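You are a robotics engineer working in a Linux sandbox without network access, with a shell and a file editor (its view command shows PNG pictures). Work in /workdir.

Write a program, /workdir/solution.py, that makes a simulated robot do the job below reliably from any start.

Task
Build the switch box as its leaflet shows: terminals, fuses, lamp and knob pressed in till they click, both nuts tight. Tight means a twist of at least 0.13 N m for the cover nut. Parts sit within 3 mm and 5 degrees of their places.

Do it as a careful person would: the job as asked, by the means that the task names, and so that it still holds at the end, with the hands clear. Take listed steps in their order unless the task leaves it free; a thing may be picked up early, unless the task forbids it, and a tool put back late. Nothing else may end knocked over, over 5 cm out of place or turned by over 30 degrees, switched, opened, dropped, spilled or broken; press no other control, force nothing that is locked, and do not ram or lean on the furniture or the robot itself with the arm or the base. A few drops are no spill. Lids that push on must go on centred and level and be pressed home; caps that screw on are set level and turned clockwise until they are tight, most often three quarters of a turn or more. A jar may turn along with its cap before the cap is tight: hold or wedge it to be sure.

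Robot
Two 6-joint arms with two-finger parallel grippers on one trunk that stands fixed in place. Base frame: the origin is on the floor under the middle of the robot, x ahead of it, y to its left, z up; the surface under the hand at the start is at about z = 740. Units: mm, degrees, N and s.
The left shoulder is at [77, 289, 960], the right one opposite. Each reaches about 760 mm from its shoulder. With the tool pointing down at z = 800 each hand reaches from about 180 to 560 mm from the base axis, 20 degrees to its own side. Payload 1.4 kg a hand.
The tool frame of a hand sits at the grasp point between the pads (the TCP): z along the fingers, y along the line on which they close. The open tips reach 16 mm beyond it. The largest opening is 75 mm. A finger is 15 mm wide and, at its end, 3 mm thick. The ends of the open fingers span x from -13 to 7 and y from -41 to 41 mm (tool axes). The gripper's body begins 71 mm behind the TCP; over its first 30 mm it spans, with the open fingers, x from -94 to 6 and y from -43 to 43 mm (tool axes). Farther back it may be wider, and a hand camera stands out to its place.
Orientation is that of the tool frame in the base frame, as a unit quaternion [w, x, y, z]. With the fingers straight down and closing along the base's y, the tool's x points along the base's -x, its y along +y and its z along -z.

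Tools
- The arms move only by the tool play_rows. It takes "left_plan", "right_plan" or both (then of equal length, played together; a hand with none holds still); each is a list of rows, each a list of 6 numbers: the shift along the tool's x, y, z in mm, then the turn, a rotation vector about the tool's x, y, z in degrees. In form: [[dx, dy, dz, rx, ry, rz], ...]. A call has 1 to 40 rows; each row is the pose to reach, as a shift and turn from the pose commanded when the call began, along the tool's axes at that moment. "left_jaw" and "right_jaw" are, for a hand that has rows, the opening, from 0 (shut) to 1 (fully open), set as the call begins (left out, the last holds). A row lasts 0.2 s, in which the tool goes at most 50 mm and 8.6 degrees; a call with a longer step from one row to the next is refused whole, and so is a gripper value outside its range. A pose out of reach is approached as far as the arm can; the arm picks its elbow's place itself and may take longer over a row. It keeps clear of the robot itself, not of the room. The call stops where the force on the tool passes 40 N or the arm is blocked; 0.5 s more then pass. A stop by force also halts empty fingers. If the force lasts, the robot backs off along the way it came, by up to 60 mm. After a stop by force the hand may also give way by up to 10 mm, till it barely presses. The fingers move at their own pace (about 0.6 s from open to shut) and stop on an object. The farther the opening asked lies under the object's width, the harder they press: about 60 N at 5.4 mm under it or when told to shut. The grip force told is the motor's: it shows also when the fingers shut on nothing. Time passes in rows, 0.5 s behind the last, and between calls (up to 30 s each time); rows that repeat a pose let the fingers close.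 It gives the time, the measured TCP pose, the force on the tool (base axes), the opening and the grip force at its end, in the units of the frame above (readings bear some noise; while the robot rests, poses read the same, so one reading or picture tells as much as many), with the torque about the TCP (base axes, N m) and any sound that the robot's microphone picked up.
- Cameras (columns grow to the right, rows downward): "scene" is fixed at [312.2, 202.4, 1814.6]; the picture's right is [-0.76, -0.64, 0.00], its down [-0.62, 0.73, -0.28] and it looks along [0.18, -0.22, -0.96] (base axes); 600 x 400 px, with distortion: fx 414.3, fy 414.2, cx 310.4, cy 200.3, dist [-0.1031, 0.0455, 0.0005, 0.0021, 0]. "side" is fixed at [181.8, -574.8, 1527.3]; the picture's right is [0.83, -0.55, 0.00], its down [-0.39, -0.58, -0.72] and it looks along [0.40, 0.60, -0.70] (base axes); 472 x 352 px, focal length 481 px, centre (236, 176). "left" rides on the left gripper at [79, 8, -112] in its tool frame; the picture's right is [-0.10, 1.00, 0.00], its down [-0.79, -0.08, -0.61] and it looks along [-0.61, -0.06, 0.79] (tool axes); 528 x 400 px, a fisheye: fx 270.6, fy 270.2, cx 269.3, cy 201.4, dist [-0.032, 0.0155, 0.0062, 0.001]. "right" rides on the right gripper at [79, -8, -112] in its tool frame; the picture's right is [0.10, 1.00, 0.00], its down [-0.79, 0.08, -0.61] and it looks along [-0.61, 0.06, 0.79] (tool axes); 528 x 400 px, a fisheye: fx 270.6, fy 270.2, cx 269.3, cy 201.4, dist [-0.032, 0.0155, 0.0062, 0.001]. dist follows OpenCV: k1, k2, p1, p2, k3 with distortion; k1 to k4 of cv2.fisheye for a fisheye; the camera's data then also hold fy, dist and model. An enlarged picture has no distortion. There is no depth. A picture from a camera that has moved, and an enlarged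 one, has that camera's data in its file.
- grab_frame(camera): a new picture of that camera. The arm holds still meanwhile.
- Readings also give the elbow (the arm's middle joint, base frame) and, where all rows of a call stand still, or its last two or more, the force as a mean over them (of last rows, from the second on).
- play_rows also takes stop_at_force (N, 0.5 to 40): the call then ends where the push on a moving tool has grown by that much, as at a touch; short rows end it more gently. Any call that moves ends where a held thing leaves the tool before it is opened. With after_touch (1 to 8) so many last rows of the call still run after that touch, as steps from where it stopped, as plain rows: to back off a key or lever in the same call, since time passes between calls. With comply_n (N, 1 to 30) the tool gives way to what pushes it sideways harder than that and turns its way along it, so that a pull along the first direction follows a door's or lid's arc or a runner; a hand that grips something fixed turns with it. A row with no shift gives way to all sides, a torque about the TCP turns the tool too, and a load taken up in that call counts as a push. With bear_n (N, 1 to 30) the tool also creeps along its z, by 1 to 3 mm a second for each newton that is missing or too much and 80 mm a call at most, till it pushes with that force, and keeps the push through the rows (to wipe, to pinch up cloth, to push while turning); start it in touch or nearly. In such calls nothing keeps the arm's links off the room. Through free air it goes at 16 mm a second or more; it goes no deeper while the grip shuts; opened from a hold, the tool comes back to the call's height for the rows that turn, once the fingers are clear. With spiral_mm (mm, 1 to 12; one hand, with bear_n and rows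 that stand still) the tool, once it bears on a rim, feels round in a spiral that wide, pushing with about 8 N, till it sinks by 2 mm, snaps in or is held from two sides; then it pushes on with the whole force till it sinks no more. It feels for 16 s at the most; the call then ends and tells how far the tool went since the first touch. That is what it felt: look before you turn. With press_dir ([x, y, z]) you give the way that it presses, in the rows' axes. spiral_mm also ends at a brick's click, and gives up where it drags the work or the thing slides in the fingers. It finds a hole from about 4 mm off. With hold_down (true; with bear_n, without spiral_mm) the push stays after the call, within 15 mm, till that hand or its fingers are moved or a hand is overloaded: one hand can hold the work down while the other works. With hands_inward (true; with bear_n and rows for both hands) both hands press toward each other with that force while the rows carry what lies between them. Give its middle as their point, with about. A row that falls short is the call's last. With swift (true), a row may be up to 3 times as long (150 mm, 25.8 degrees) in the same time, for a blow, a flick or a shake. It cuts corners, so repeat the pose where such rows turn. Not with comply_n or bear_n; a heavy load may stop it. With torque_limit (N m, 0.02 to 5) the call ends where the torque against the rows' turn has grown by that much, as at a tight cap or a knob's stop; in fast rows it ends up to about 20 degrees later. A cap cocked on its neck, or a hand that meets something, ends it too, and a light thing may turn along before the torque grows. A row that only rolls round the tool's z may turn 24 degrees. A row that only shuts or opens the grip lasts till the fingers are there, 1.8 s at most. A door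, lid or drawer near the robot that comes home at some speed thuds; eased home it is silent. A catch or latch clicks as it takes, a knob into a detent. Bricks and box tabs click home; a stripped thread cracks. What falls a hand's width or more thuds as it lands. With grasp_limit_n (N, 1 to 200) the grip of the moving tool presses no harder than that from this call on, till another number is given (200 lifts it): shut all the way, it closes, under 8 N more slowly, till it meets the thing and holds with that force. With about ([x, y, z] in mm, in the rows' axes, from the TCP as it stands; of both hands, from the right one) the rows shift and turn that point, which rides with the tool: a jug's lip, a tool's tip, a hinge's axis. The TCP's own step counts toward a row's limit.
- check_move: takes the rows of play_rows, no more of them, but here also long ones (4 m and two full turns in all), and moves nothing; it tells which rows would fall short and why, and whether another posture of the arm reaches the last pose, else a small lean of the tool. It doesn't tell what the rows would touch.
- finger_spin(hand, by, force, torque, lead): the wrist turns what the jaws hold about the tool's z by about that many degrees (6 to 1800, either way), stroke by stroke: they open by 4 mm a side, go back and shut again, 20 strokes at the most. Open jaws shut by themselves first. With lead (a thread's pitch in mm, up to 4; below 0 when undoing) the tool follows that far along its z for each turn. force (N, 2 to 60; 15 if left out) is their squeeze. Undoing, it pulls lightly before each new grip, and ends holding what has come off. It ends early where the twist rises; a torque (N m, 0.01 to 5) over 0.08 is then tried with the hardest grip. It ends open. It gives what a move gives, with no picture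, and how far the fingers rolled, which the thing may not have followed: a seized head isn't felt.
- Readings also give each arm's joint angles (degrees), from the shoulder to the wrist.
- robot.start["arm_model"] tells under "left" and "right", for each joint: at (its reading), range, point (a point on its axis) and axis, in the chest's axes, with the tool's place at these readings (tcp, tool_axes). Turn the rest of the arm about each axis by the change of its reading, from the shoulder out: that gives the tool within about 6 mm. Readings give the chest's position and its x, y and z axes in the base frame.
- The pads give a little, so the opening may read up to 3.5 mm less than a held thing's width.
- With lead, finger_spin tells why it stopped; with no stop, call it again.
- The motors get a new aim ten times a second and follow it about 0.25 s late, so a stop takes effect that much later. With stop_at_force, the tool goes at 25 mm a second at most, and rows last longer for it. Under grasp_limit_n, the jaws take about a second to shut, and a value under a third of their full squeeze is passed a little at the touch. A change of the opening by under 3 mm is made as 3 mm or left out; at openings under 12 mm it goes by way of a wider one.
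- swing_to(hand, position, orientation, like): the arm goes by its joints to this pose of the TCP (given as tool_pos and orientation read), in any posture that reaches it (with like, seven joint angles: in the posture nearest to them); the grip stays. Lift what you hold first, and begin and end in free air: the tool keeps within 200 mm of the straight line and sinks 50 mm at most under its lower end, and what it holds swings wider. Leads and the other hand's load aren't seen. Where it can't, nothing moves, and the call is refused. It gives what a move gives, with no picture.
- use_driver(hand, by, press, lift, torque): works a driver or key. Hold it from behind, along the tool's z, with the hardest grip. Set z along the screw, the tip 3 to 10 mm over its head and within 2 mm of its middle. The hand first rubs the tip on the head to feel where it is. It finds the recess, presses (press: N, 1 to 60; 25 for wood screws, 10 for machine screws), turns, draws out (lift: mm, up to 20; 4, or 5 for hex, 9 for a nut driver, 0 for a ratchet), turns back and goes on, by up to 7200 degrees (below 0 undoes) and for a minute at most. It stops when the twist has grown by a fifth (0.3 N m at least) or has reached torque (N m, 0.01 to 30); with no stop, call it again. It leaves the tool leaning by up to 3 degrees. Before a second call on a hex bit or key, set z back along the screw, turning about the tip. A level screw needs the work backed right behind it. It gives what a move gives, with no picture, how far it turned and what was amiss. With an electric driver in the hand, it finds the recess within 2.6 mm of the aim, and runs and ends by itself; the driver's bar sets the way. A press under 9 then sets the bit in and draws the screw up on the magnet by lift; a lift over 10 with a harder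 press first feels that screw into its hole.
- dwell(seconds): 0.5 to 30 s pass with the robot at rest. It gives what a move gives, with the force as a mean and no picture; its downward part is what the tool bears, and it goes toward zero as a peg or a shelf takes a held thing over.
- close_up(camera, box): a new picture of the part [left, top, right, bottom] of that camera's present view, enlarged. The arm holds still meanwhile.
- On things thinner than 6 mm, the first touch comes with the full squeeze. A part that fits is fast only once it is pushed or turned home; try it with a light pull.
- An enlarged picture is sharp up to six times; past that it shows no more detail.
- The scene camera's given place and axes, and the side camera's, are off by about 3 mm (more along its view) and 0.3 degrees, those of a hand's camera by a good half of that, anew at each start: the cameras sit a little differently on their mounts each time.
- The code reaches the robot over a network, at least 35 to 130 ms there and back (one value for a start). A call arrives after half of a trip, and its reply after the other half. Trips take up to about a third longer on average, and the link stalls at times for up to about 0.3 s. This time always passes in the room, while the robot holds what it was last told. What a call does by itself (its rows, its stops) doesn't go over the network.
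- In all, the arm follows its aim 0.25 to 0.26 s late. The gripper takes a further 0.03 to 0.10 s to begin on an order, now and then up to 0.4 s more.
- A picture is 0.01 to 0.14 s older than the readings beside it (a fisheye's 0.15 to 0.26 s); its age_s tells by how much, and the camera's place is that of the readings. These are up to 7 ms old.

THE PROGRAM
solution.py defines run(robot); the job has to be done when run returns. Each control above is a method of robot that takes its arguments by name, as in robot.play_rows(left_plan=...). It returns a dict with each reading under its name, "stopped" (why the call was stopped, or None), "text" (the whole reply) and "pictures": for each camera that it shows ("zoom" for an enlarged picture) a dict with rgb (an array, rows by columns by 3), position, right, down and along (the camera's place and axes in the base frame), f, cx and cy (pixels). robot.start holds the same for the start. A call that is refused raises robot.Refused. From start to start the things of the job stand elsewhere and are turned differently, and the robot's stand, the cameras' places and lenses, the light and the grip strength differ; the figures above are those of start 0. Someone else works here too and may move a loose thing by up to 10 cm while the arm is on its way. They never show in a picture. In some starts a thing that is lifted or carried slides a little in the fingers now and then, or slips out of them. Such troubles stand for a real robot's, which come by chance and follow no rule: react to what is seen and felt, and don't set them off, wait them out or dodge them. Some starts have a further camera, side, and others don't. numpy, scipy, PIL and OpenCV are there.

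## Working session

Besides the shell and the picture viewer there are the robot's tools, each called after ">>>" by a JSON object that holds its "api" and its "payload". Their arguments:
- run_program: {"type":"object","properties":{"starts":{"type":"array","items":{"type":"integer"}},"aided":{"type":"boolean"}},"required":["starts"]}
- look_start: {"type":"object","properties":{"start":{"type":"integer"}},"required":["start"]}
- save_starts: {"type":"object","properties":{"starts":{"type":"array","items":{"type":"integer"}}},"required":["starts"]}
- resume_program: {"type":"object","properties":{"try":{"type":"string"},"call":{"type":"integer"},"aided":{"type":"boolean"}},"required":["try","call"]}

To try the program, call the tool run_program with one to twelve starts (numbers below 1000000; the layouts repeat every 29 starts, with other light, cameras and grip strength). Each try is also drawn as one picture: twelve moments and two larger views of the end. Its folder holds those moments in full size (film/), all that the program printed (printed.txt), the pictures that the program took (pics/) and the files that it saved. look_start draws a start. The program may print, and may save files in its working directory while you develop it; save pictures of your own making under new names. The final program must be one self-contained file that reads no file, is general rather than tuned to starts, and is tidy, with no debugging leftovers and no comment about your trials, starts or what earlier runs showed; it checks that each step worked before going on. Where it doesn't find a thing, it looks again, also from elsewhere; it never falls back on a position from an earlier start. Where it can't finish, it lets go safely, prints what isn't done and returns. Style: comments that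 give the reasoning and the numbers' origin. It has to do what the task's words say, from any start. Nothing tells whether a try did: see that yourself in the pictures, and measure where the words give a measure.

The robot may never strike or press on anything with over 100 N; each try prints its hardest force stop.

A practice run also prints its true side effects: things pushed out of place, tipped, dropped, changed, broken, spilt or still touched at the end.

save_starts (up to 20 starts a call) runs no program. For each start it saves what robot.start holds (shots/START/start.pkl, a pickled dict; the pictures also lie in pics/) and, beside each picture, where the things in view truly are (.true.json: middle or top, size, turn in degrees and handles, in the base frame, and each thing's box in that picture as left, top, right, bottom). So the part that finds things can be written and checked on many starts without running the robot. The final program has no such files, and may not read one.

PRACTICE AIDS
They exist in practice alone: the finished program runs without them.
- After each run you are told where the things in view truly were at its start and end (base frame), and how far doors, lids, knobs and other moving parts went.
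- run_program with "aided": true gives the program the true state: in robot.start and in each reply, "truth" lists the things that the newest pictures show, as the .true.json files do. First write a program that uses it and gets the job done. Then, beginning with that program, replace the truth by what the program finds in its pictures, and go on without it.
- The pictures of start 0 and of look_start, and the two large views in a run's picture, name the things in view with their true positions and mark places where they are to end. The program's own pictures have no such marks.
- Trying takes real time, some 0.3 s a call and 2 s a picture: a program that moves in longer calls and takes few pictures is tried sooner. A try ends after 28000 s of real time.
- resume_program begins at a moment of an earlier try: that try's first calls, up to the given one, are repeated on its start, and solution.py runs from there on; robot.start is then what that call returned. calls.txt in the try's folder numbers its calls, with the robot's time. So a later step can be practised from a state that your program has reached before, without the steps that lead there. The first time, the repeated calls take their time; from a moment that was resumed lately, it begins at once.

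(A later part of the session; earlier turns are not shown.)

```bash
cd /workdir; cat > tmp/fk.py <<'E'
import pickle,numpy as np
from scipy.spatial.transform import Rotation as Ro
np.set_printoptions(precision=2,suppress=True,linewidth=200)
def pose(r,h):
    T=np.eye(4); q=r[h+'_orientation']; T[:3,:3]=Ro.from_quat([q[1],q[2],q[3],q[0]]).as_matrix(); T[:3,3]=r[h+'_tool_pos']; return T
def fk(m,q):
    T=np.eye(4)
    for i in range(7):
        if i==2: continue
        A=np.eye(4);A[:3,:3]=Ro.from_rotvec(np.array(m['axis'][i])*(q[i]-m['at'][i]),degrees=True).as_matrix()
        p=np.array(m['point'][i]);A[:3,3]=p-A[:3,:3]@p
        T=T@A
    E=np.eye(4);E[:3,:3]=np.array(m['tool_axes']).T;E[:3,3]=m['tcp']
    return T@E
for s in (0,4,7,9,14):
    S=pickle.load(open(f'shots/{s}/start.pkl','rb'))
    for h in('left','right'):
        m=S['arm_model'][h]
        T=fk(m,[0,0,0,90,90,90,0]);print(s,h,T[:3,3],T[:3,:3].ravel())
S=pickle.load(open(f'shots/0/start.pkl','rb'))
for h in('left','right'):
    m=S['arm_model'][h];q=[0,0,0,90,90,90,0]
    T=np.eye(4)
    for i in range(7):
        if i==2: continue
        print(h,i,T[:3,:3]@m['point'][i]+T[:3,3],T[:3,:3]@m['axis'][i])
        A=np.eye(4);A[:3,:3]=Ro.from_rotvec(np.array(m['axis'][i])*(q[i]-m['at'][i]),degrees=True).as_matrix()
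        p=np.array(m['point'][i]);A[:3,3]=p-A[:3,:3]@p
        T=T@A
log=pickle.load(open('runs/005_start4/log.pkl','rb'))
for h,C,r in log[::10]:
    T=fk(S['arm_model'][h],r[h+'_joint angles']);M=pose(r,h)
    print(T[:3,3]+[0,0,960]-M[:3,3],Ro.from_matrix(T[:3,:3]@M[:3,:3].T).as_rotvec(degrees=True))
print(list(log[0][2]))
E
python3 tmp/fk.py; ls runs/005_start4/pics; python3 -c "
from PIL import Image
import glob
print([(f[-14:],Image.open(f).size) for f in sorted(glob.glob('runs/005_start4/pics/*.png'))])"
```

```text
0 left [280.98 299.99  83.71] [-1. -0.  0. -0.  1.  0. -0.  0. -1.]
0 right [ 281.03 -300.     83.71] [-1.  0. -0. -0.  1.  0.  0.  0. -1.]
4 left [280.99 300.05  83.69] [-1.  0. -0.  0.  1.  0.  0.  0. -1.]
4 right [ 281.04 -300.     83.66] [-1. -0.  0. -0.  1. -0. -0. -0. -1.]
7 left [280.98 299.96  83.64] [-1.  0.  0. -0.  1. -0. -0. -0. -1.]
7 right [ 280.96 -299.98   83.68] [-1. -0. -0. -0.  1. -0.  0. -0. -1.]
9 left [280.97 299.97  83.74] [-1.  0. -0.  0.  1.  0.  0.  0. -1.]
9 right [ 281.03 -299.96   83.72] [-1. -0.  0. -0.  1. -0. -0. -0. -1.]
14 left [280.98 299.99  83.71] [-1. -0. -0. -0.  1. -0.  0. -0. -1.]
14 right [ 280.98 -300.01   83.67] [-1. -0. -0.  0.  1.  0.  0.  0. -1.]
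left 0 [ 60.  300.  -40.9] [ 0.  0. -1.]
left 1 [ 80.03 299.95  -0.  ] [0. 1. 0.]
left 3 [ 80.01 299.99 264.  ] [0. 1. 0.]
left 4 [325.03 300.02 323.99] [0. 1. 0.]
left 5 [364.47 299.98 250.01] [1. 0. 0.]
left 6 [325.03 300.   214.69] [-0. -0.  1.]
right 0 [  60.  -300.   -40.9] [0. 0. 1.]
right 1 [  79.98 -300.02    0.  ] [-0.  1.  0.]
right 3 [  80.   -299.93  264.05] [-0.  1.  0.]
right 4 [ 325.06 -299.97  324.03] [-0.  1.  0.]
right 5 [ 364.52 -300.03  249.95] [-1. -0.  0.]
right 6 [ 325.   -300.01  214.73] [-0.  0. -1.]
[-0.09 -0.12  0.08] [ 0.01 -0.14  0.02]
[-0.04 -0.35  0.06] [ 0.03  0.02 -0.05]
[-0.2  -0.49 -0.67] [-0.04  0.05  0.07]
[0.29 0.03 0.14] [ 0.01 -0.02 -0.02]
[-0.01 -0.06 -0.05] [-0.06  0.01  0.03]
[ 0.46 -0.06  0.13] [ 0.06 -0.06  0.08]
[-0.29  0.51 -0.32] [0.13 0.04 0.04]
['stopped', 'text', 'time_s', 'left_tool_pos', 'left_orientation', 'left_force', 'left_wrist_torque', 'left_gripper_width', 'left_gripper_force', 'left_joint angles', 'left_elbow', 'right_tool_pos', 'right_orientation', 'right_force', 'right_wrist_torque', 'right_gripper_width', 'right_gripper_force', 'right_joint angles', 'right_elbow', "left joints allow a turn about the tool's z of", 'chest position', 'chest axes', 'truth']
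000_left.json
000_left.png
000_right.json
000_right.png
000_scene.json
000_scene.png
000_side.json
000_side.png
074_right.json
074_right.png
075_zoom.json
075_zoom.png
[('s/000_left.png', (528, 400)), ('/000_right.png', (528, 400)), ('/000_scene.png', (600, 400)), ('s/000_side.png', (472, 352)), ('/074_right.png', (528, 400)), ('s/075_zoom.png', (528, 528))]
```

```bash
cd /workdir; cat > tmp/mont.py <<'E'
import sys
from PIL import Image
out,cols=sys.argv[1],int(sys.argv[2]); fs=sys.argv[3:]
ims=[Image.open(f).convert('RGB') for f in fs]
w=max(i.size[0] for i in ims);h=max(i.size[1] for i in ims)
W=Image.new('RGB',(w*cols,h*((len(ims)+cols-1)//cols)))
for i,m in enumerate(ims): W.paste(m,((i%cols)*w,(i//cols)*h))
W.save(out)
E
python3 tmp/mont.py tmp/m.png 2 runs/005_start4/pics/07*.png
```

```text
(no output)
```

View /workdir/tmp/m.png

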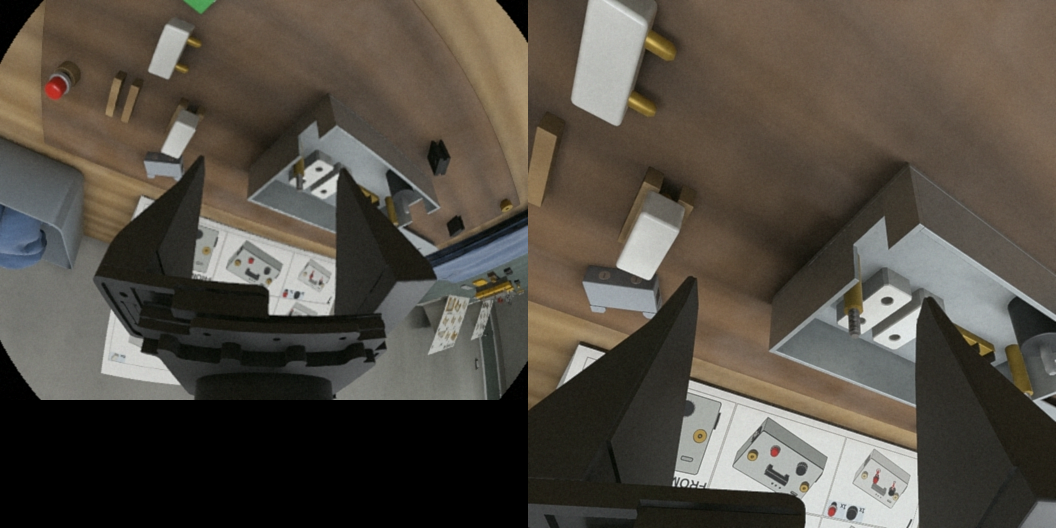

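```bash
cd /workdir; cat > src/kin.py <<'E'
import numpy as np
from scipy.spatial.transform import Rotation as Ro
np.set_printoptions(precision=2,suppress=True,linewidth=200)
SIDE={'left':1,'right':-1}
def rot(v): return Ro.from_rotvec(v,degrees=True).as_matrix()
def rvec(R): return Ro.from_matrix(R).as_rotvec(degrees=True)
def frame(R=np.eye(3),p=(0,0,0)):
    T=np.eye(4);T[:3,:3]=R;T[:3,3]=p;return T
def inv(T): return frame(T[:3,:3].T,-T[:3,:3].T@T[:3,3])
def pose(r,h):
    q=r[h+'_orientation']; return frame(Ro.from_quat([q[1],q[2],q[3],q[0]]).as_matrix(),r[h+'_tool_pos'])
UP,FORE,WR,TOOL=264.,np.array([245.,60.]),74.,np.array([44.,0,166.3])
LF=np.hypot(*FORE);AF=np.degrees(np.arctan2(FORE[1],FORE[0]))
DOWN=np.diag([-1.,1,-1])
def chain(h,q):
    a,s,e,w,v,r=q
    pts=[];axs=[]
    R=rot([0,0,a]);p=np.array([60,300.*SIDE[h],960]);pts.append(p);axs.append(R[:,2])
    p=p+R@[20,0,0];pts.append(p);axs.append(R[:,1]);R=R@rot([0,s,0])
    p=p+R@[0,0,UP];pts.append(p);axs.append(R[:,1]);R=R@rot([0,e-90,0])
    p=p+R@[FORE[0],0,FORE[1]];pts.append(p);axs.append(R[:,1]);R=R@rot([0,w-90,0])
    p=p+R@[0,0,-WR];pts.append(p);axs.append(R[:,0]);R=R@rot([v,0,0])
    pts.append(p);axs.append(R[:,2]);R=R@rot([0,0,r])@DOWN
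    return frame(R,p+R@TOOL),np.array(pts),np.array(axs)
def fk(h,q): return chain(h,q)[0]
def jac(h,q):
    T,P,A=chain(h,q)
    return np.vstack([np.cross(A,T[:3,3]-P).T,A.T])
def ik(h,T):
    R=T[:3,:3];W=T[:3,3]-R@TOOL-[60,300.*SIDE[h],960]
    a=np.degrees(np.arctan2(W[1],W[0]));L=rot([0,0,-a])@R@DOWN
    v=np.degrees(np.arcsin(np.clip(-L[1,2],-1,1)));p=np.arctan2(L[0,2],L[2,2])
    r=np.degrees(np.arctan2(L[1,0],L[1,1]))
    x=np.hypot(W[0],W[1])-20+WR*np.sin(p);z=W[2]+WR*np.cos(p);d=np.hypot(x,z)
    c=(d*d-UP*UP-LF*LF)/(2*UP*LF)
    if abs(c)>1: return None
    b=np.arccos(c);s=np.degrees(np.arctan2(x,z)-np.arctan2(LF*np.sin(b),UP+LF*c));e=np.degrees(b)+AF
    return np.array([a,s,e,180+np.degrees(p)-s-e,v,r])
def joints(r,h):
    j=r[h+'_joint angles'];m=SIDE[h]
    return np.array([-m*j[0],j[1],j[3],j[4],m*(j[5]-90),m*j[6]])
E
cat > tmp/a1.py <<'E'
import sys,pickle;sys.path.insert(0,'src')
from kin import *
log=pickle.load(open('runs/005_start4/log.pkl','rb'))
for h,C,r in log[:3]: print(joints(r,h),ik(h,pose(r,h)),fk(h,joints(r,h))[:3,3]-pose(r,h)[:3,3])
E=[];Tq=[];Q=[];QC=[]
for h,C,r in log[1:]:
    q=(joints(r,h)+ik(h,pose(r,h)))/2;qc=ik(h,C);J=jac(h,q)
    tau=J[:3].T@r[h+'_force']/1000+J[3:].T@r[h+'_wrist_torque']
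    E.append(qc-q);Tq.append(tau);Q.append(q);QC.append(qc)
E=np.array(E);Tq=np.array(Tq);Q=np.array(Q);QC=np.array(QC)
for i in range(6):
    A=np.c_[np.radians(E[:,i]),np.ones(len(E))];c=np.linalg.lstsq(A,Tq[:,i],rcond=None)[0]
    print(i,'k,b',c,'res',(A@c-Tq[:,i]).std().round(3),'range',E[:,i].min().round(2),E[:,i].max().round(2))
import cv2
im=np.full((900,1200,3),255,np.uint8)
for i in range(6):
    for A,col in((QC,(0,0,255)),(Q,(255,0,0))):
        pts=np.c_[np.arange(len(A))*19+10,i*150+75-(A[:,i]-QC[:,i].mean())*25]
        cv2.polylines(im,[pts.astype(np.int32)],False,col,1,cv2.LINE_AA)
cv2.imwrite('tmp/m.png',im)
E
python3 tmp/a1.py
```

```text
[  5.    9.  102.   70.    0.2  -3.6] [  5.02   9.14 101.88  70.11   0.2   -3.64] [-0.07 -0.11  0.08]
[29.4 40.9 75.4 44.8 -0.5 -0.6] [29.39 40.92 75.37 44.8  -0.54 -0.55] [-0.24  0.16 -0.01]
[29.4 41.  75.  44.4 -0.5 -0. ] [29.4  40.86 75.1  44.29 -0.55 -0.02] [-0.2   0.01 -0.66]
0 k,b [-29.75  -0.02] res 0.254 range -0.57 0.42
1 k,b [20.48  0.21] res 0.64 range -1.29 1.7
2 k,b [-84.98  -0.48] res 0.47 range -1.75 0.79
3 k,b [43.07  0.02] res 0.794 range -1.21 1.09
4 k,b [ 3.21 -0.06] res 0.099 range 0.13 0.72
5 k,b [-4.88 -0.  ] res 0.033 range -0.59 0.82
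```

View /workdir/tmp/m.png

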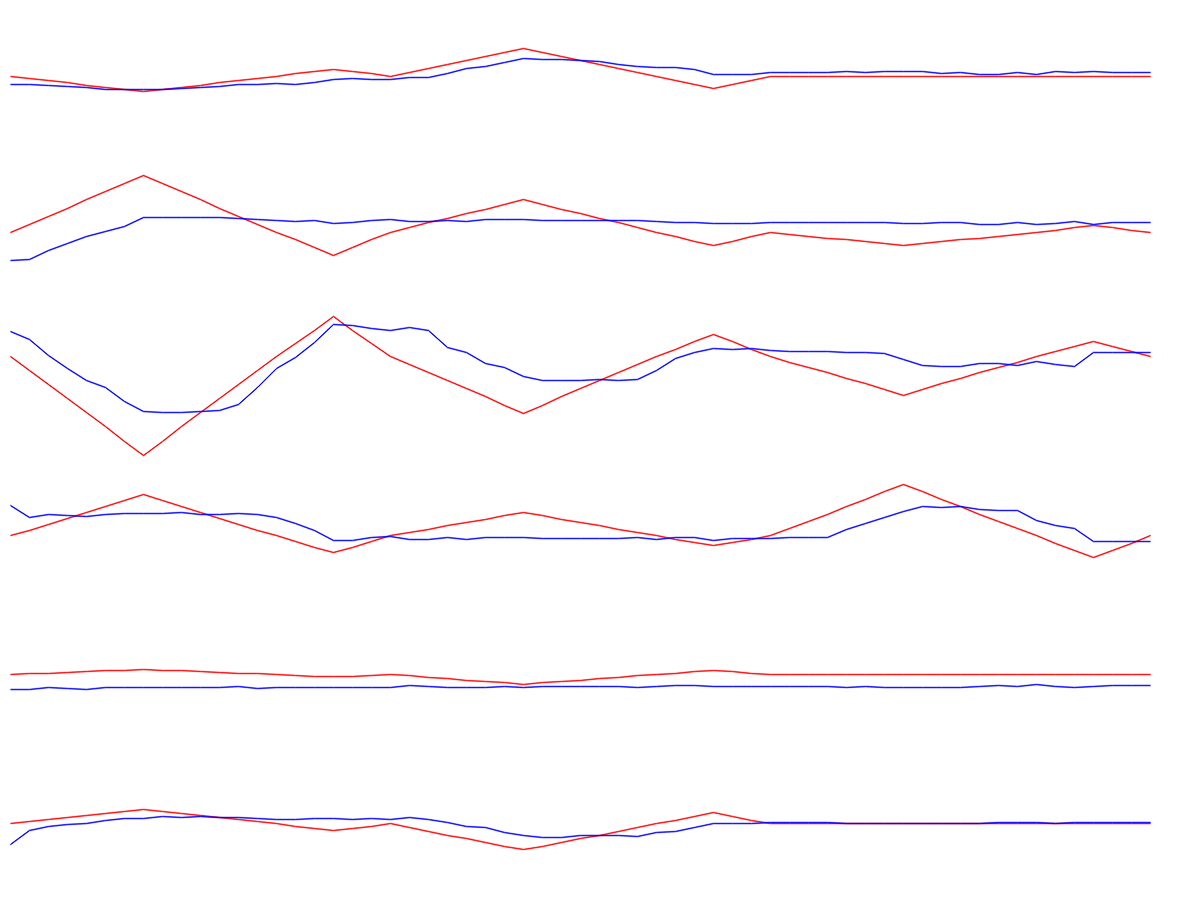

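```bash
cd /workdir; cat >> tmp/a1.py <<'E'
W=np.array([np.r_[r[h+'_force'],r[h+'_wrist_torque']] for h,C,r in log[1:]])
A=np.c_[E,np.ones(len(E))]
c=np.linalg.lstsq(A,W,rcond=None)[0]
print(c.T,(A@c-W).std(0))
J=jac('right',Q.mean(0));J[:3]/=1000
print(-np.linalg.inv(J.T)@np.diag(np.radians([80,80,80,10,10,10])))
print(-np.linalg.pinv(J[:3].T)@np.diag(np.radians([80,80,80,10,10,10])))
print(np.c_[E,W][::3])
E
python3 tmp/a1.py | tail -n +10
```

```text
[[ 0.13 -1.72  2.78 -0.17 -0.65 -0.4   1.27]
 [-1.55 -0.88  1.57 -0.11 -0.07 -0.49  0.56]
 [ 0.43  0.49  1.2   0.05  0.46  0.06 -0.03]
 [ 0.02 -0.01  0.    0.04 -0.06  0.04 -0.  ]
 [-0.02  0.    0.   -0.05 -0.05  0.01  0.02]
 [ 0.05 -0.02 -0.   -0.   -0.04 -0.01  0.  ]] [0.88 0.56 0.57 0.02 0.02 0.02]
[[ 1.48 -5.15  8.87 -0.46 -0.06 -0.17]
 [-2.59 -2.95  5.09 -0.27  0.11  0.3 ]
 [ 0.    1.34  3.37 -0.59  0.   -0.  ]
 [ 0.44  0.69 -1.29  0.16 -0.16 -0.  ]
 [ 0.25 -1.2   2.26 -0.28 -0.09 -0.  ]
 [ 0.04  0.01 -0.02  0.   -0.06 -0.17]]
[[ 1.28 -1.6   2.19  0.38  0.05 -0.01]
 [-2.23 -0.91  1.24  0.21 -0.1   0.03]
 [-0.    3.05  0.15 -0.18  0.   -0.  ]]
[[ 0.34  1.13 -1.01 -1.21  0.61  0.82 -4.2  -3.5  -0.4  -0.05  0.04 -0.02]
 [ 0.14  1.42 -1.19 -0.13  0.66  0.27 -5.8  -3.   -1.   -0.06  0.02 -0.06]
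 [ 0.01  1.7  -1.57  0.53  0.69  0.27 -5.9  -2.5  -0.1  -0.01 -0.04 -0.03]
 [ 0.06  1.02 -0.57  0.26  0.66  0.16 -3.6  -1.8   0.    0.   -0.05 -0.06]
 [ 0.17  0.1   0.78 -0.45  0.54 -0.08  1.8   1.4   1.5  -0.01  0.01 -0.04]
 [ 0.41 -0.75  0.58 -0.71  0.48 -0.27  3.8   1.8   0.5  -0.07  0.01  0.02]
 [ 0.3  -1.   -0.17 -0.25  0.45 -0.37  3.9   1.2  -0.2  -0.05  0.03  0.02]
 [ 0.23 -0.24 -1.49  0.28  0.39 -0.4  -2.1  -1.3  -1.5  -0.03 -0.04  0.01]
 [ 0.34  0.3  -1.46  0.69  0.3  -0.51 -3.4  -2.2  -1.8  -0.05 -0.03  0.02]
 [ 0.42  0.81 -1.46  1.01  0.13 -0.59 -4.   -3.9  -1.3   0.05 -0.07  0.01]
 [-0.01  0.27 -0.32  0.64  0.26 -0.13 -0.3  -0.2   1.2  -0.01 -0.02  0.  ]
 [-0.24 -0.27  0.57  0.21  0.47  0.34  2.6   2.1  -0.1  -0.01  0.   -0.04]
 [-0.57 -0.76  0.43 -0.19  0.55  0.46  3.7   2.2   0.5  -0.04  0.01 -0.04]
 [-0.22 -0.54 -0.03 -0.01  0.53  0.12  4.3   1.7  -1.2  -0.03  0.02 -0.01]
 [-0.15 -0.53 -0.66  0.65  0.48 -0.05  0.9  -0.6  -0.4   0.02 -0.02  0.  ]
 [-0.16 -0.76 -1.26  0.95  0.48 -0.03 -1.6  -0.1  -1.5   0.02 -0.06  0.  ]
 [-0.17 -0.82 -0.96  0.59  0.52 -0.02 -2.1  -0.8  -2.4  -0.01 -0.01  0.  ]
 [-0.08 -0.56 -0.36 -0.17  0.48 -0.    0.8   0.9  -0.3  -0.06  0.   -0.05]
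 [-0.08 -0.29  0.17 -0.62  0.4  -0.07  2.1   1.9  -0.1  -0.05  0.03  0.03]
 [-0.17 -0.06  0.44 -0.63  0.47 -0.05  2.1   1.2   1.7  -0.07  0.02 -0.03]
 [-0.15 -0.38 -0.17  0.23  0.45 -0.07  1.4   0.9  -0.2  -0.02  0.    0.  ]]
```

```bash
cd /workdir; cat > src/dev.py <<'E'
import sys,pickle,time
sys.path.insert(0,'/workdir/src')
from kin import *
from PIL import Image
LO=np.array([-140,-85,16,-88,-88,-118.]);HI=np.array([140,115,172,88,88,118.])
CAM={'left':np.array([79,8,-112.]),'right':np.array([79,-8,-112.])}
def tool(p,yaw=0,tilt=0,side=0):
    return frame(rot([0,0,yaw])@rot([side,0,0])@rot([0,-tilt,0])@DOWN,p)
def ok(h,T):
    q=ik(h,T); return q is not None and (q>LO).all() and (q<HI).all()
class Dev:
    def __init__(s,robot):
        s.robot=robot;s.cmd={h:pose(robot.start,h) for h in SIDE};s.r=robot.start;s.log=[];s.pics=[]
    def note(s,kind,h=None):
        s.log.append((kind,h,{k:v.copy() for k,v in s.cmd.items()},{k:v for k,v in s.r.items() if k!='pictures'}))
    def rows(s,h,Ts,**k):
        rows=[]
        for T in Ts:
            D=inv(s.cmd[h])@T;rows.append([float(x) for x in np.r_[D[:3,3],rvec(D[:3,:3])]])
        s.r=s.robot.play_rows(**{h+'_plan':rows},**k);s.cmd[h]=Ts[-1].copy();s.note('rows',h)
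        if s.r['stopped']: print('STOP',s.r['stopped'])
        return s.r
    def go(s,h,T,n=None,hold=0,**k):
        C=s.cmd[h];D=inv(C)@T;rv=rvec(D[:3,:3])
        n=n or max(1,int(np.ceil(max(np.linalg.norm(D[:3,3])/35,np.linalg.norm(rv)/7))))
        return s.rows(h,[C@frame(rot(rv*f),D[:3,3]*f) for f in [min(1,(i+1)/n) for i in range(n+hold)]],**k)
    def goq(s,h,q,n=None,hold=0,**k):
        q0=ik(h,s.cmd[h]);n=n or max(1,int(np.ceil(np.abs(q-q0).max()/4)))
        Ts=[fk(h,q0+(q-q0)*min(1,(i+1)/n)) for i in range(n+hold)]
        for i in range(0,len(Ts),20): r=s.rows(h,Ts[i:i+20],**k)
        return r
    def swing(s,h,T):
        q=Ro.from_matrix(T[:3,:3]).as_quat()
        s.r=s.robot.swing_to(hand=h,position=[float(x) for x in T[:3,3]],orientation=[float(x) for x in q[[3,0,1,2]]]);s.cmd[h]=T.copy();s.note('swing',h);return s.r
    def grab(s,cam,name):
        r=s.robot.grab_frame(camera=cam);p=r['pictures'][cam];s.keep(cam,name,p,r);return p
    def keep(s,cam,name,p,r):
        p=dict(p,cam=cam,name=name,r={k:v for k,v in s.r.items() if k!='pictures'},cmd={k:v.copy() for k,v in s.cmd.items()},truth=r.get('truth'));s.pics.append(p);Image.fromarray(p['rgb']).save(name+'.png')
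    def zoom(s,cam,name,uv,half):
        H,W=(400,528) if cam in SIDE else s.robot.start['pictures'][cam]['rgb'].shape[:2]
        u=np.clip(uv[0],half,W-half);v=np.clip(uv[1],half*H/W,H-half*H/W)
        r=s.robot.close_up(camera=cam,box=[int(x) for x in(u-half,v-half*H/W,u+half,v+half*H/W)]);p=r['pictures']['zoom'];s.keep(cam,name,p,r);return p
    def save(s): pickle.dump((s.log,s.pics),open('log.pkl','wb'))
def project(p,X):
    x=(np.asarray(X,float)-p['position'])@np.array([p['right'],p['down'],p['along']]).T
    u=x[...,:2]/x[...,2:]
    r=np.linalg.norm(u,axis=-1,keepdims=True)+1e-12
    if p.get('model')=='fisheye':
        t=np.arctan(r);d=p['dist'];u=u/r*t*(1+d[0]*t**2+d[1]*t**4+d[2]*t**6+d[3]*t**8)
    elif p.get('model')=='radial':
        d=p['dist'];u=u*(1+d[0]*r**2+d[1]*r**4)
    return u*[p['f'],p.get('fy',p['f'])]+[p['cx'],p['cy']]
def viewpose(h,X,yaw,tilt,side,dist,ang=18):
    T=tool([0,0,0],yaw,tilt,side);d=np.array([-np.sin(np.radians(ang)),0,np.cos(np.radians(ang))])
    T[:3,3]=np.array(X)-T[:3,:3]@(CAM[h]+dist*d);return T
E
cat > exp/e2.py <<'E'
import sys;sys.path.insert(0,'/workdir/src')
from dev import *
def run(robot):
    D=Dev(robot)
    r=D.swing('right',tool([330,-380,980]));print(r['text'])
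    i=0
    for yaw,tilt,side in [(0,0,0),(0,-15,0),(0,25,0),(-60,20,0),(-100,15,20),(-120,25,25),(50,20,-25),(70,20,-30),(-30,10,25),(-30,10,-25)]:
        T=viewpose('left',[521,70,775],yaw,tilt,side,230)
        print(i,yaw,tilt,side,T[:3,3],ik('left',T))
        if not ok('left',T): continue
        D.goq('left',ik('left',T),hold=1)
        p=D.grab('left',f'box{i}_f')
        for j,dy in enumerate((-45,45)):
            D.zoom('left',f'box{i}_{j}',project(p,[521,70+dy,775]),85)
        i+=1
    D.goq('left',ik('left',tool([330,330,980])))
    for nm,X in dict(term=[433,-144,759],fuse=[491,-138,761],knob=[381,-160,760],nut=[345,-87,751],grom=[433,115,765],lamp=[556,-225,768],nest=[556,-135,768],grey=[624,-101,759]).items():
        i=0
        for yaw,tilt,side in [(0,0,0),(30,30,0),(110,30,-20),(-70,30,20),(-50,20,30)]:
            T=viewpose('right',X,yaw,tilt,side,190)
            if not ok('right',T) or T[2,3]<815: continue
            D.goq('right',ik('right',T),hold=1)
            p=D.grab('right',f'{nm}{i}_f')
            D.zoom('right',f'{nm}{i}_z',project(p,X),70);i+=1
    D.save()
E
cp exp/e2.py solution.py
```

```text
(no output)
```

>>> {"api": "run_program", "payload": {"starts": [4]}}

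```text
start 4: the program ran to its end; ended at 254 s after 155 calls; force stops 0; side effects: none; picture: runs/006_start4/film.png
truly, at the start (base frame, mm): cable grommet middle [433.0, 115.0, 765.0], turned 141.0 degrees; cable grommet middle [484.0, 311.0, 765.0], turned -60.0 degrees; cover panel middle [606.0, 295.0, 776.0], turned -90.0 degrees; grey terminal middle [624.0, -101.0, 759.0], turned -156.0 degrees; blue terminal middle [332.0, -158.0, 747.0], turned 170.0 degrees; green terminal middle [433.0, -144.0, 759.0], turned 75.0 degrees; fuse carrier middle [556.0, -105.0, 768.0], turned -90.0 degrees; cover nut middle [389.0, 342.0, 759.0], turned -80.0 degrees; fuse carrier middle [491.0, -138.0, 761.0], turned 89.0 degrees; cover nut middle [345.0, -87.0, 751.0], turned 86.0 degrees; pilot lamp middle [556.0, -225.0, 768.0], turned 90.0 degrees; fluted knob middle [381.0, -160.0, 760.0], turned -9.0 degrees; switch box middle [521.0, 70.0, 781.0], turned -90.0 degrees; assembly board middle [521.0, 70.0, 752.0], turned -90.0 degrees
truly, at the end (base frame, mm): cable grommet middle [433.0, 115.0, 765.0], turned 141.0 degrees; cable grommet middle [484.0, 311.0, 765.0], turned -60.0 degrees; cover panel middle [606.0, 295.0, 776.0], turned -90.0 degrees; grey terminal middle [624.0, -101.0, 759.0], turned -156.0 degrees; blue terminal middle [332.0, -158.0, 747.0], turned 170.0 degrees; green terminal middle [433.0, -144.0, 759.0], turned 75.0 degrees; fuse carrier middle [558.0, -106.0, 768.0], turned -90.0 degrees; cover nut middle [389.0, 342.0, 759.0], turned -80.0 degrees; fuse carrier middle [491.0, -138.0, 761.0], turned 89.0 degrees; cover nut middle [345.0, -87.0, 751.0], turned 86.0 degrees; pilot lamp middle [556.0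, -225.0, 768.0], turned 90.0 degrees; fluted knob middle [381.0, -160.0, 760.0], turned -9.0 degrees; switch box middle [521.0, 70.0, 781.0], turned -90.0 degrees; assembly board middle [521.0, 70.0, 752.0], turned -90.0 degrees; switch box leaflet middle [825.0, 99.0, 873.0], turned -90.0 degrees; blue work shirt middle [838.0, -337.0, 788.0], its own corners (two of the hem, then the upper outer ends) [[744.0, -346.0, 748.0], [848.0, -318.0, 746.0], [757.0, -466.0, 756.0], [769.0, -278.0, 745.0]], the middle of its top edge [948.0, -370.0, 748.0], 12% lying open
time_s: 1.1
left_tool_pos: [255.9, 90.3, 998.0]
left_orientation: [-0.002, 0.004, 1.0, -0.005]
left_force: [0.5, 0.6, 0.0]
left_wrist_torque: [0.0, -0.02, -0.01]
left_gripper_width: 75.0
left_gripper_force: 0.0
left_joint angles: [41.0, 10.1, 0.0, 89.5, 80.2, 89.4, 40.4]
left_elbow: [109.9, 257.1, 1219.9]
right_tool_pos: [336.0, -379.5, 977.9]
right_orientation: [0.002, 0.026, 1.0, -0.007]
right_force: [2.9, 0.3, 0.9]
right_wrist_torque: [-0.01, -0.02, 0.01]
right_gripper_width: 75.0
right_gripper_force: 0.1
right_joint angles: [-14.0, 12.3, 0.0, 91.3, 76.0, 90.7, -11.0]
right_elbow: [134.2, -317.9, 1218.0]
chest position: [0.0, -0.2, 960.0]
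chest axes: [[1.0, -0.0001, 0.0], [0.0001, 1.0, 0.0], [0.0, 0.0, 1.0]]
0 0 0 0 [528.93  62.   881.74] None
0 0 -15 0 [556.28  62.   876.05] None
0 0 25 0 [483.07  62.   875.09] [-31.22  38.71  77.14  42.4   12.65  28.78]
1 -60 20 0 [499.54  91.17 878.02] [-24.35  43.74  66.94  52.84 -11.5  -33.98]
2 -100 15 20 [481.65  97.22 871.08] [-27.83  28.67  96.24  31.64  -8.35 -73.1 ]
3 -120 25 25 [497.05 127.62 862.33] [ -15.78   30.03   97.68   34.25  -30.25 -104.94]
4 50 20 -25 [474.52  71.06 871.75] [-29.1   25.92 102.48  23.51  15.11  79.77]
5 70 20 -30 [469.17  57.94 868.21] [-35.11  26.75 103.27  25.85  26.92 104.67]
6 -30 10 25 [485.58  30.11 868.14] None
6 -30 10 -25 [530.59 108.06 874.9 ] None
```

```bash
cd /workdir/runs/006_start4; ls *.png | tr '\n' ' '; python3 ../../tmp/mont.py ../../tmp/m.png 3 box0_f.png box0_0.png box0_1.png box3_f.png box3_0.png box3_1.png box5_f.png box5_0.png box5_1.png
```

```text
box0_0.png box0_1.png box0_f.png box1_0.png box1_1.png box1_f.png box2_0.png box2_1.png box2_f.png box3_0.png box3_1.png box3_f.png box4_0.png box4_1.png box4_f.png box5_0.png box5_1.png box5_f.png film.png fuse0_f.png fuse0_z.png fuse1_f.png fuse1_z.png fuse2_f.png fuse2_z.png fuse3_f.png fuse3_z.png fuse4_f.png fuse4_z.png grey0_f.png grey0_z.png grey1_f.png grey1_z.png grey2_f.png grey2_z.png grey3_f.png grey3_z.png grom0_f.png grom0_z.png grom1_f.png grom1_z.png grom2_f.png grom2_z.png knob0_f.png knob0_z.png knob1_f.png knob1_z.png knob2_f.png knob2_z.png knob3_f.png knob3_z.png knob4_f.png knob4_z.png lamp0_f.png lamp0_z.png lamp1_f.png lamp1_z.png lamp2_f.png lamp2_z.png lamp3_f.png lamp3_z.png nest0_f.png nest0_z.png nest1_f.png nest1_z.png nest2_f.png nest2_z.png nest3_f.png nest3_z.png nut0_f.png nut0_z.png nut1_f.png nut1_z.png nut2_f.png nut2_z.png term0_f.png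 term0_z.png term1_f.png term1_z.png term2_f.png term2_z.png term3_f.png term3_z.png term4_f.png term4_z.png 
```

View /workdir/tmp/m.png

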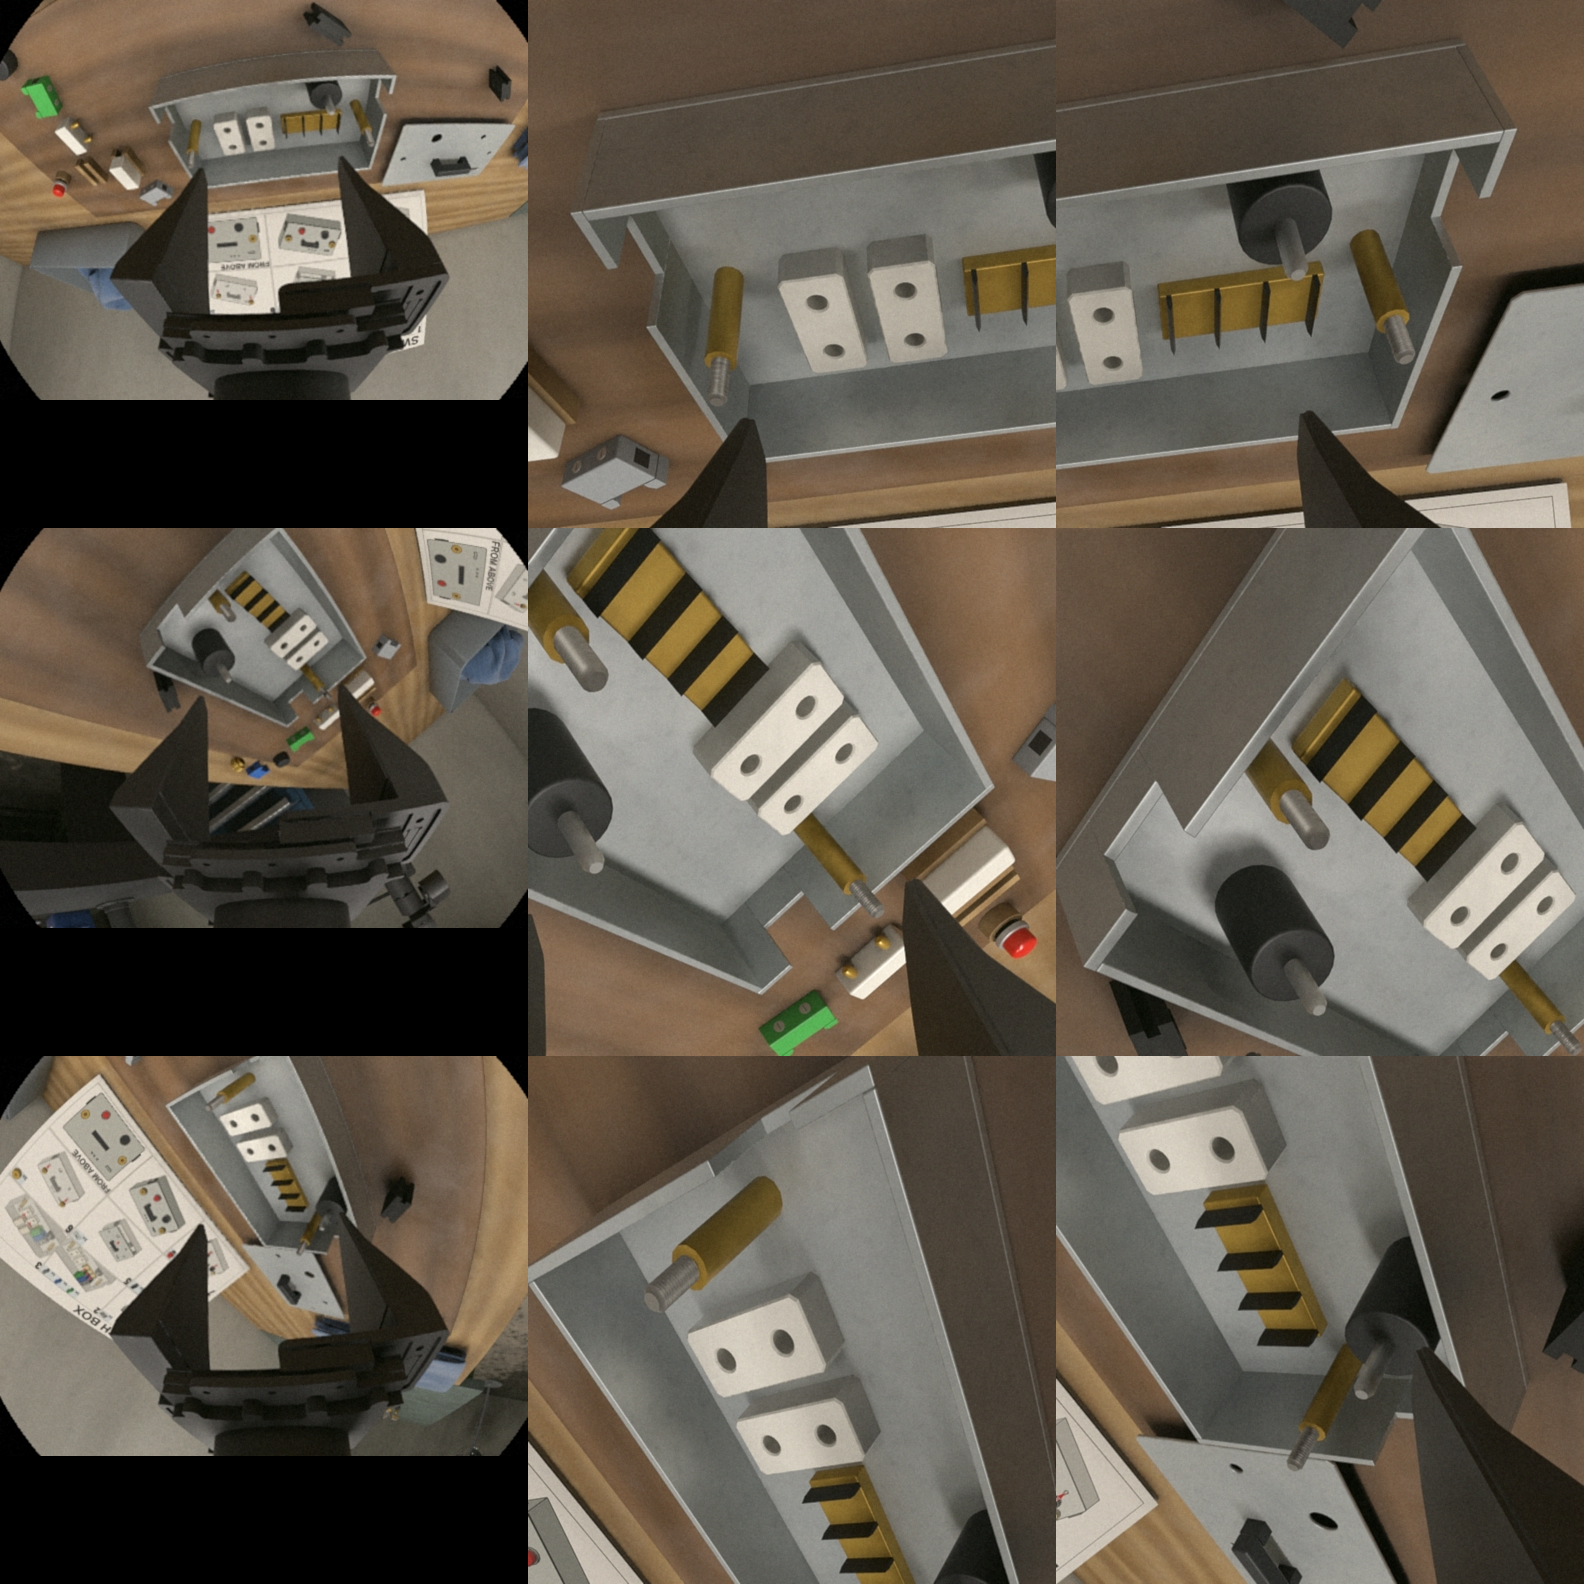

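```bash
cd /workdir/runs/006_start4; cat > ../../tmp/crop.py <<'E'
import sys
from PIL import Image
out,cols,c=sys.argv[1],int(sys.argv[2]),int(sys.argv[3]); fs=sys.argv[4:]
ims=[Image.open(f).convert('RGB') for f in fs]
W=Image.new('RGB',(c*cols,c*((len(ims)+cols-1)//cols)))
for i,m in enumerate(ims):
    w,h=m.size;W.paste(m.crop((w//2-c//2,h//2-c//2,w//2+c//2,h//2+c//2)),((i%cols)*c,(i//cols)*c))
W.save(out)
E
python3 ../../tmp/crop.py ../../tmp/m.png 5 360 term?_z.png fuse?_z.png grom?_z.png nut[01]_z.png lamp[0-2]_z.png knob[01]_z.png
```

```text
(no output)
```

View /workdir/tmp/m.png

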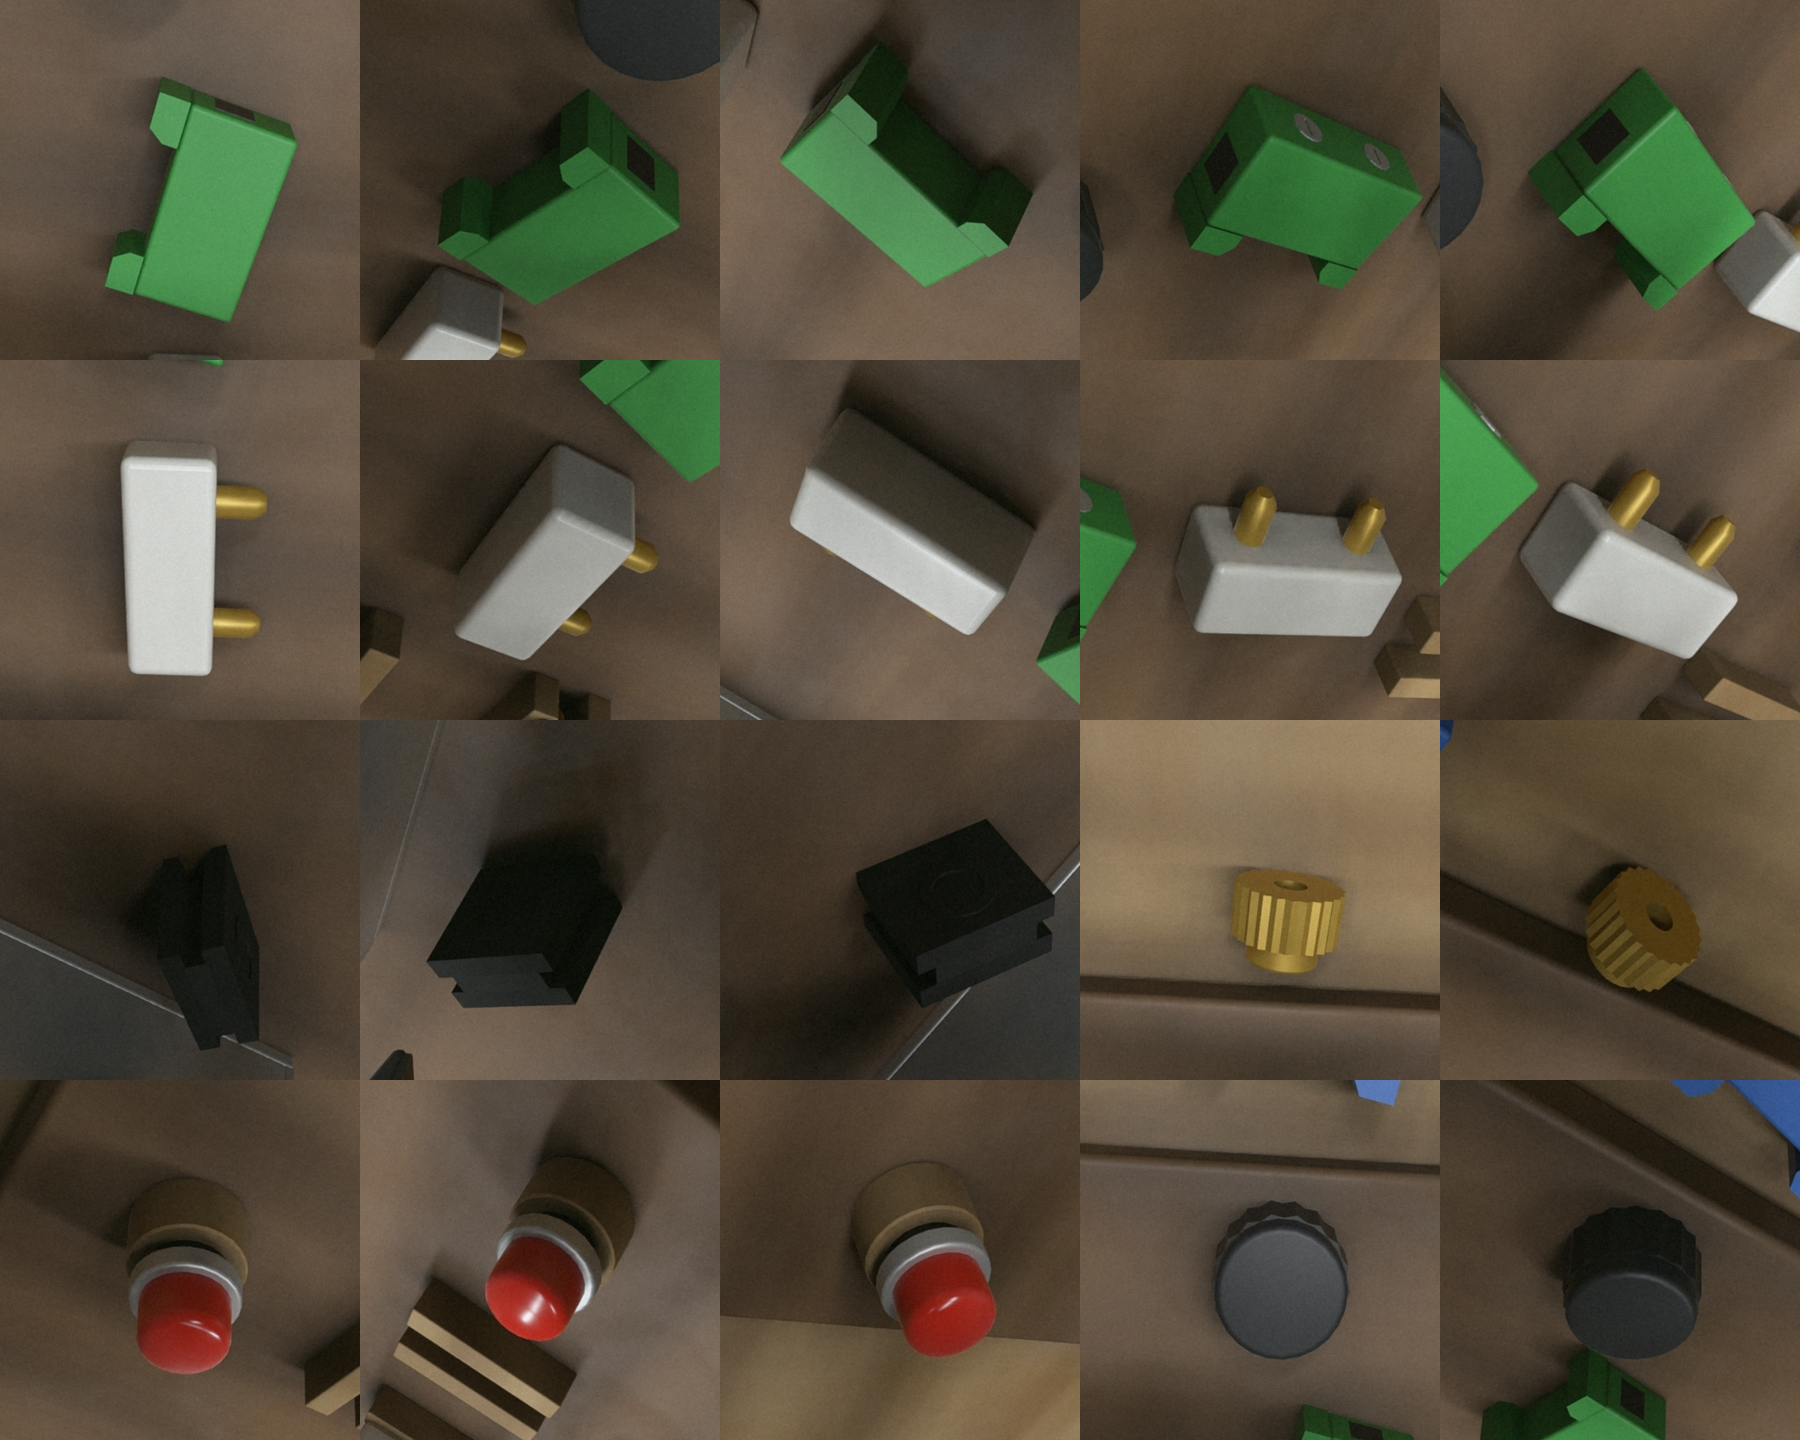

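```bash
cd /workdir
cat > exp/e3.py <<'E'
import sys;sys.path.insert(0,'/workdir/src')
from dev import *
def run(robot):
    D=Dev(robot)
    D.swing('right',tool([400,-200,960]))
    i=0
    for yaw,tilt,side in [(0,15,0),(0,35,0),(-60,30,20),(60,30,-25),(-110,35,35)]:
        T=viewpose('left',[606,295,775],yaw,tilt,side,240)
        if not ok('left',T): continue
        D.goq('left',ik('left',T),hold=1)
        p=D.grab('left',f'cov{i}_f')
        D.zoom('left',f'cov{i}_z',project(p,[606,295,775]),130)
        i+=1
    D.goq('left',ik('left',tool([400,330,980])))
    T=tool([400,130,930],-90,52)
    print(ik('left',T))
    D.goq('left',ik('left',T),hold=1)
    p=D.grab('left',f'g_f')
    i=0
    for yaw,jaw in[(0,1),(0,0),(90,0),(90,1),(90,.5),(-90,.5),(45,.5),(-45,.5)]:
        T=tool([400,-130,900],yaw)
        D.goq('right',ik('right',T),hold=5,right_jaw=jaw)
        D.zoom('left',f'g{i}_a',project(p,[400,-130,980]),130)
        D.zoom('left',f'g{i}_b',project(p,[400,-130,925]),60)
        D.grab('right',f'g{i}_r')
        i+=1
    D.save()
E
cp exp/e3.py solution.py
```

```text
(no output)
```

>>> {"api": "run_program", "payload": {"starts": [4]}}

```text
start 4: the program ran to its end; ended at 79 s after 54 calls; force stops 0; side effects: none; picture: runs/007_start4/film.png
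truly, at the start (base frame, mm): cable grommet middle [433.0, 115.0, 765.0], turned 141.0 degrees; cable grommet middle [484.0, 311.0, 765.0], turned -60.0 degrees; cover panel middle [606.0, 295.0, 776.0], turned -90.0 degrees; grey terminal middle [624.0, -101.0, 759.0], turned -156.0 degrees; blue terminal middle [332.0, -158.0, 747.0], turned 170.0 degrees; green terminal middle [433.0, -144.0, 759.0], turned 75.0 degrees; fuse carrier middle [556.0, -105.0, 768.0], turned -90.0 degrees; cover nut middle [389.0, 342.0, 759.0], turned -80.0 degrees; fuse carrier middle [491.0, -138.0, 761.0], turned 89.0 degrees; cover nut middle [345.0, -87.0, 751.0], turned 86.0 degrees; pilot lamp middle [556.0, -225.0, 768.0], turned 90.0 degrees; fluted knob middle [381.0, -160.0, 760.0], turned -9.0 degrees; switch box middle [521.0, 70.0, 781.0], turned -90.0 degrees; assembly board middle [521.0, 70.0, 752.0], turned -90.0 degrees
truly, at the end (base frame, mm): cable grommet middle [433.0, 115.0, 765.0], turned 141.0 degrees; cable grommet middle [484.0, 311.0, 765.0], turned -60.0 degrees; cover panel middle [606.0, 295.0, 776.0], turned -90.0 degrees; grey terminal middle [624.0, -101.0, 759.0], turned -156.0 degrees; blue terminal middle [332.0, -158.0, 747.0], turned 170.0 degrees; green terminal middle [433.0, -144.0, 759.0], turned 75.0 degrees; fuse carrier middle [556.0, -105.0, 768.0], turned -90.0 degrees; cover nut middle [389.0, 342.0, 759.0], turned -80.0 degrees; fuse carrier middle [491.0, -138.0, 761.0], turned 89.0 degrees; cover nut middle [345.0, -87.0, 751.0], turned 86.0 degrees; pilot lamp middle [556.0, -225.0, 768.0], turned 90.0 degrees; fluted knob middle [381.0, -160.0, 760.0], turned -9.0 degrees; switch box middle [521.0, 70.0, 781.0], turned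 -90.0 degrees; assembly board middle [521.0, 70.0, 752.0], turned -90.0 degrees; switch box leaflet middle [825.0, 99.0, 873.0], turned -90.0 degrees
[-10.99  15.   106.32  44.97 -50.67 -72.49]
```

```bash
cd /workdir/runs/007_start4;python3 ../../tmp/mont.py ../../tmp/m.png 4 g0_a.png g2_a.png g3_a.png g5_a.png g0_b.png g2_b.png g3_b.png g5_b.png
```

```text
(no output)
```

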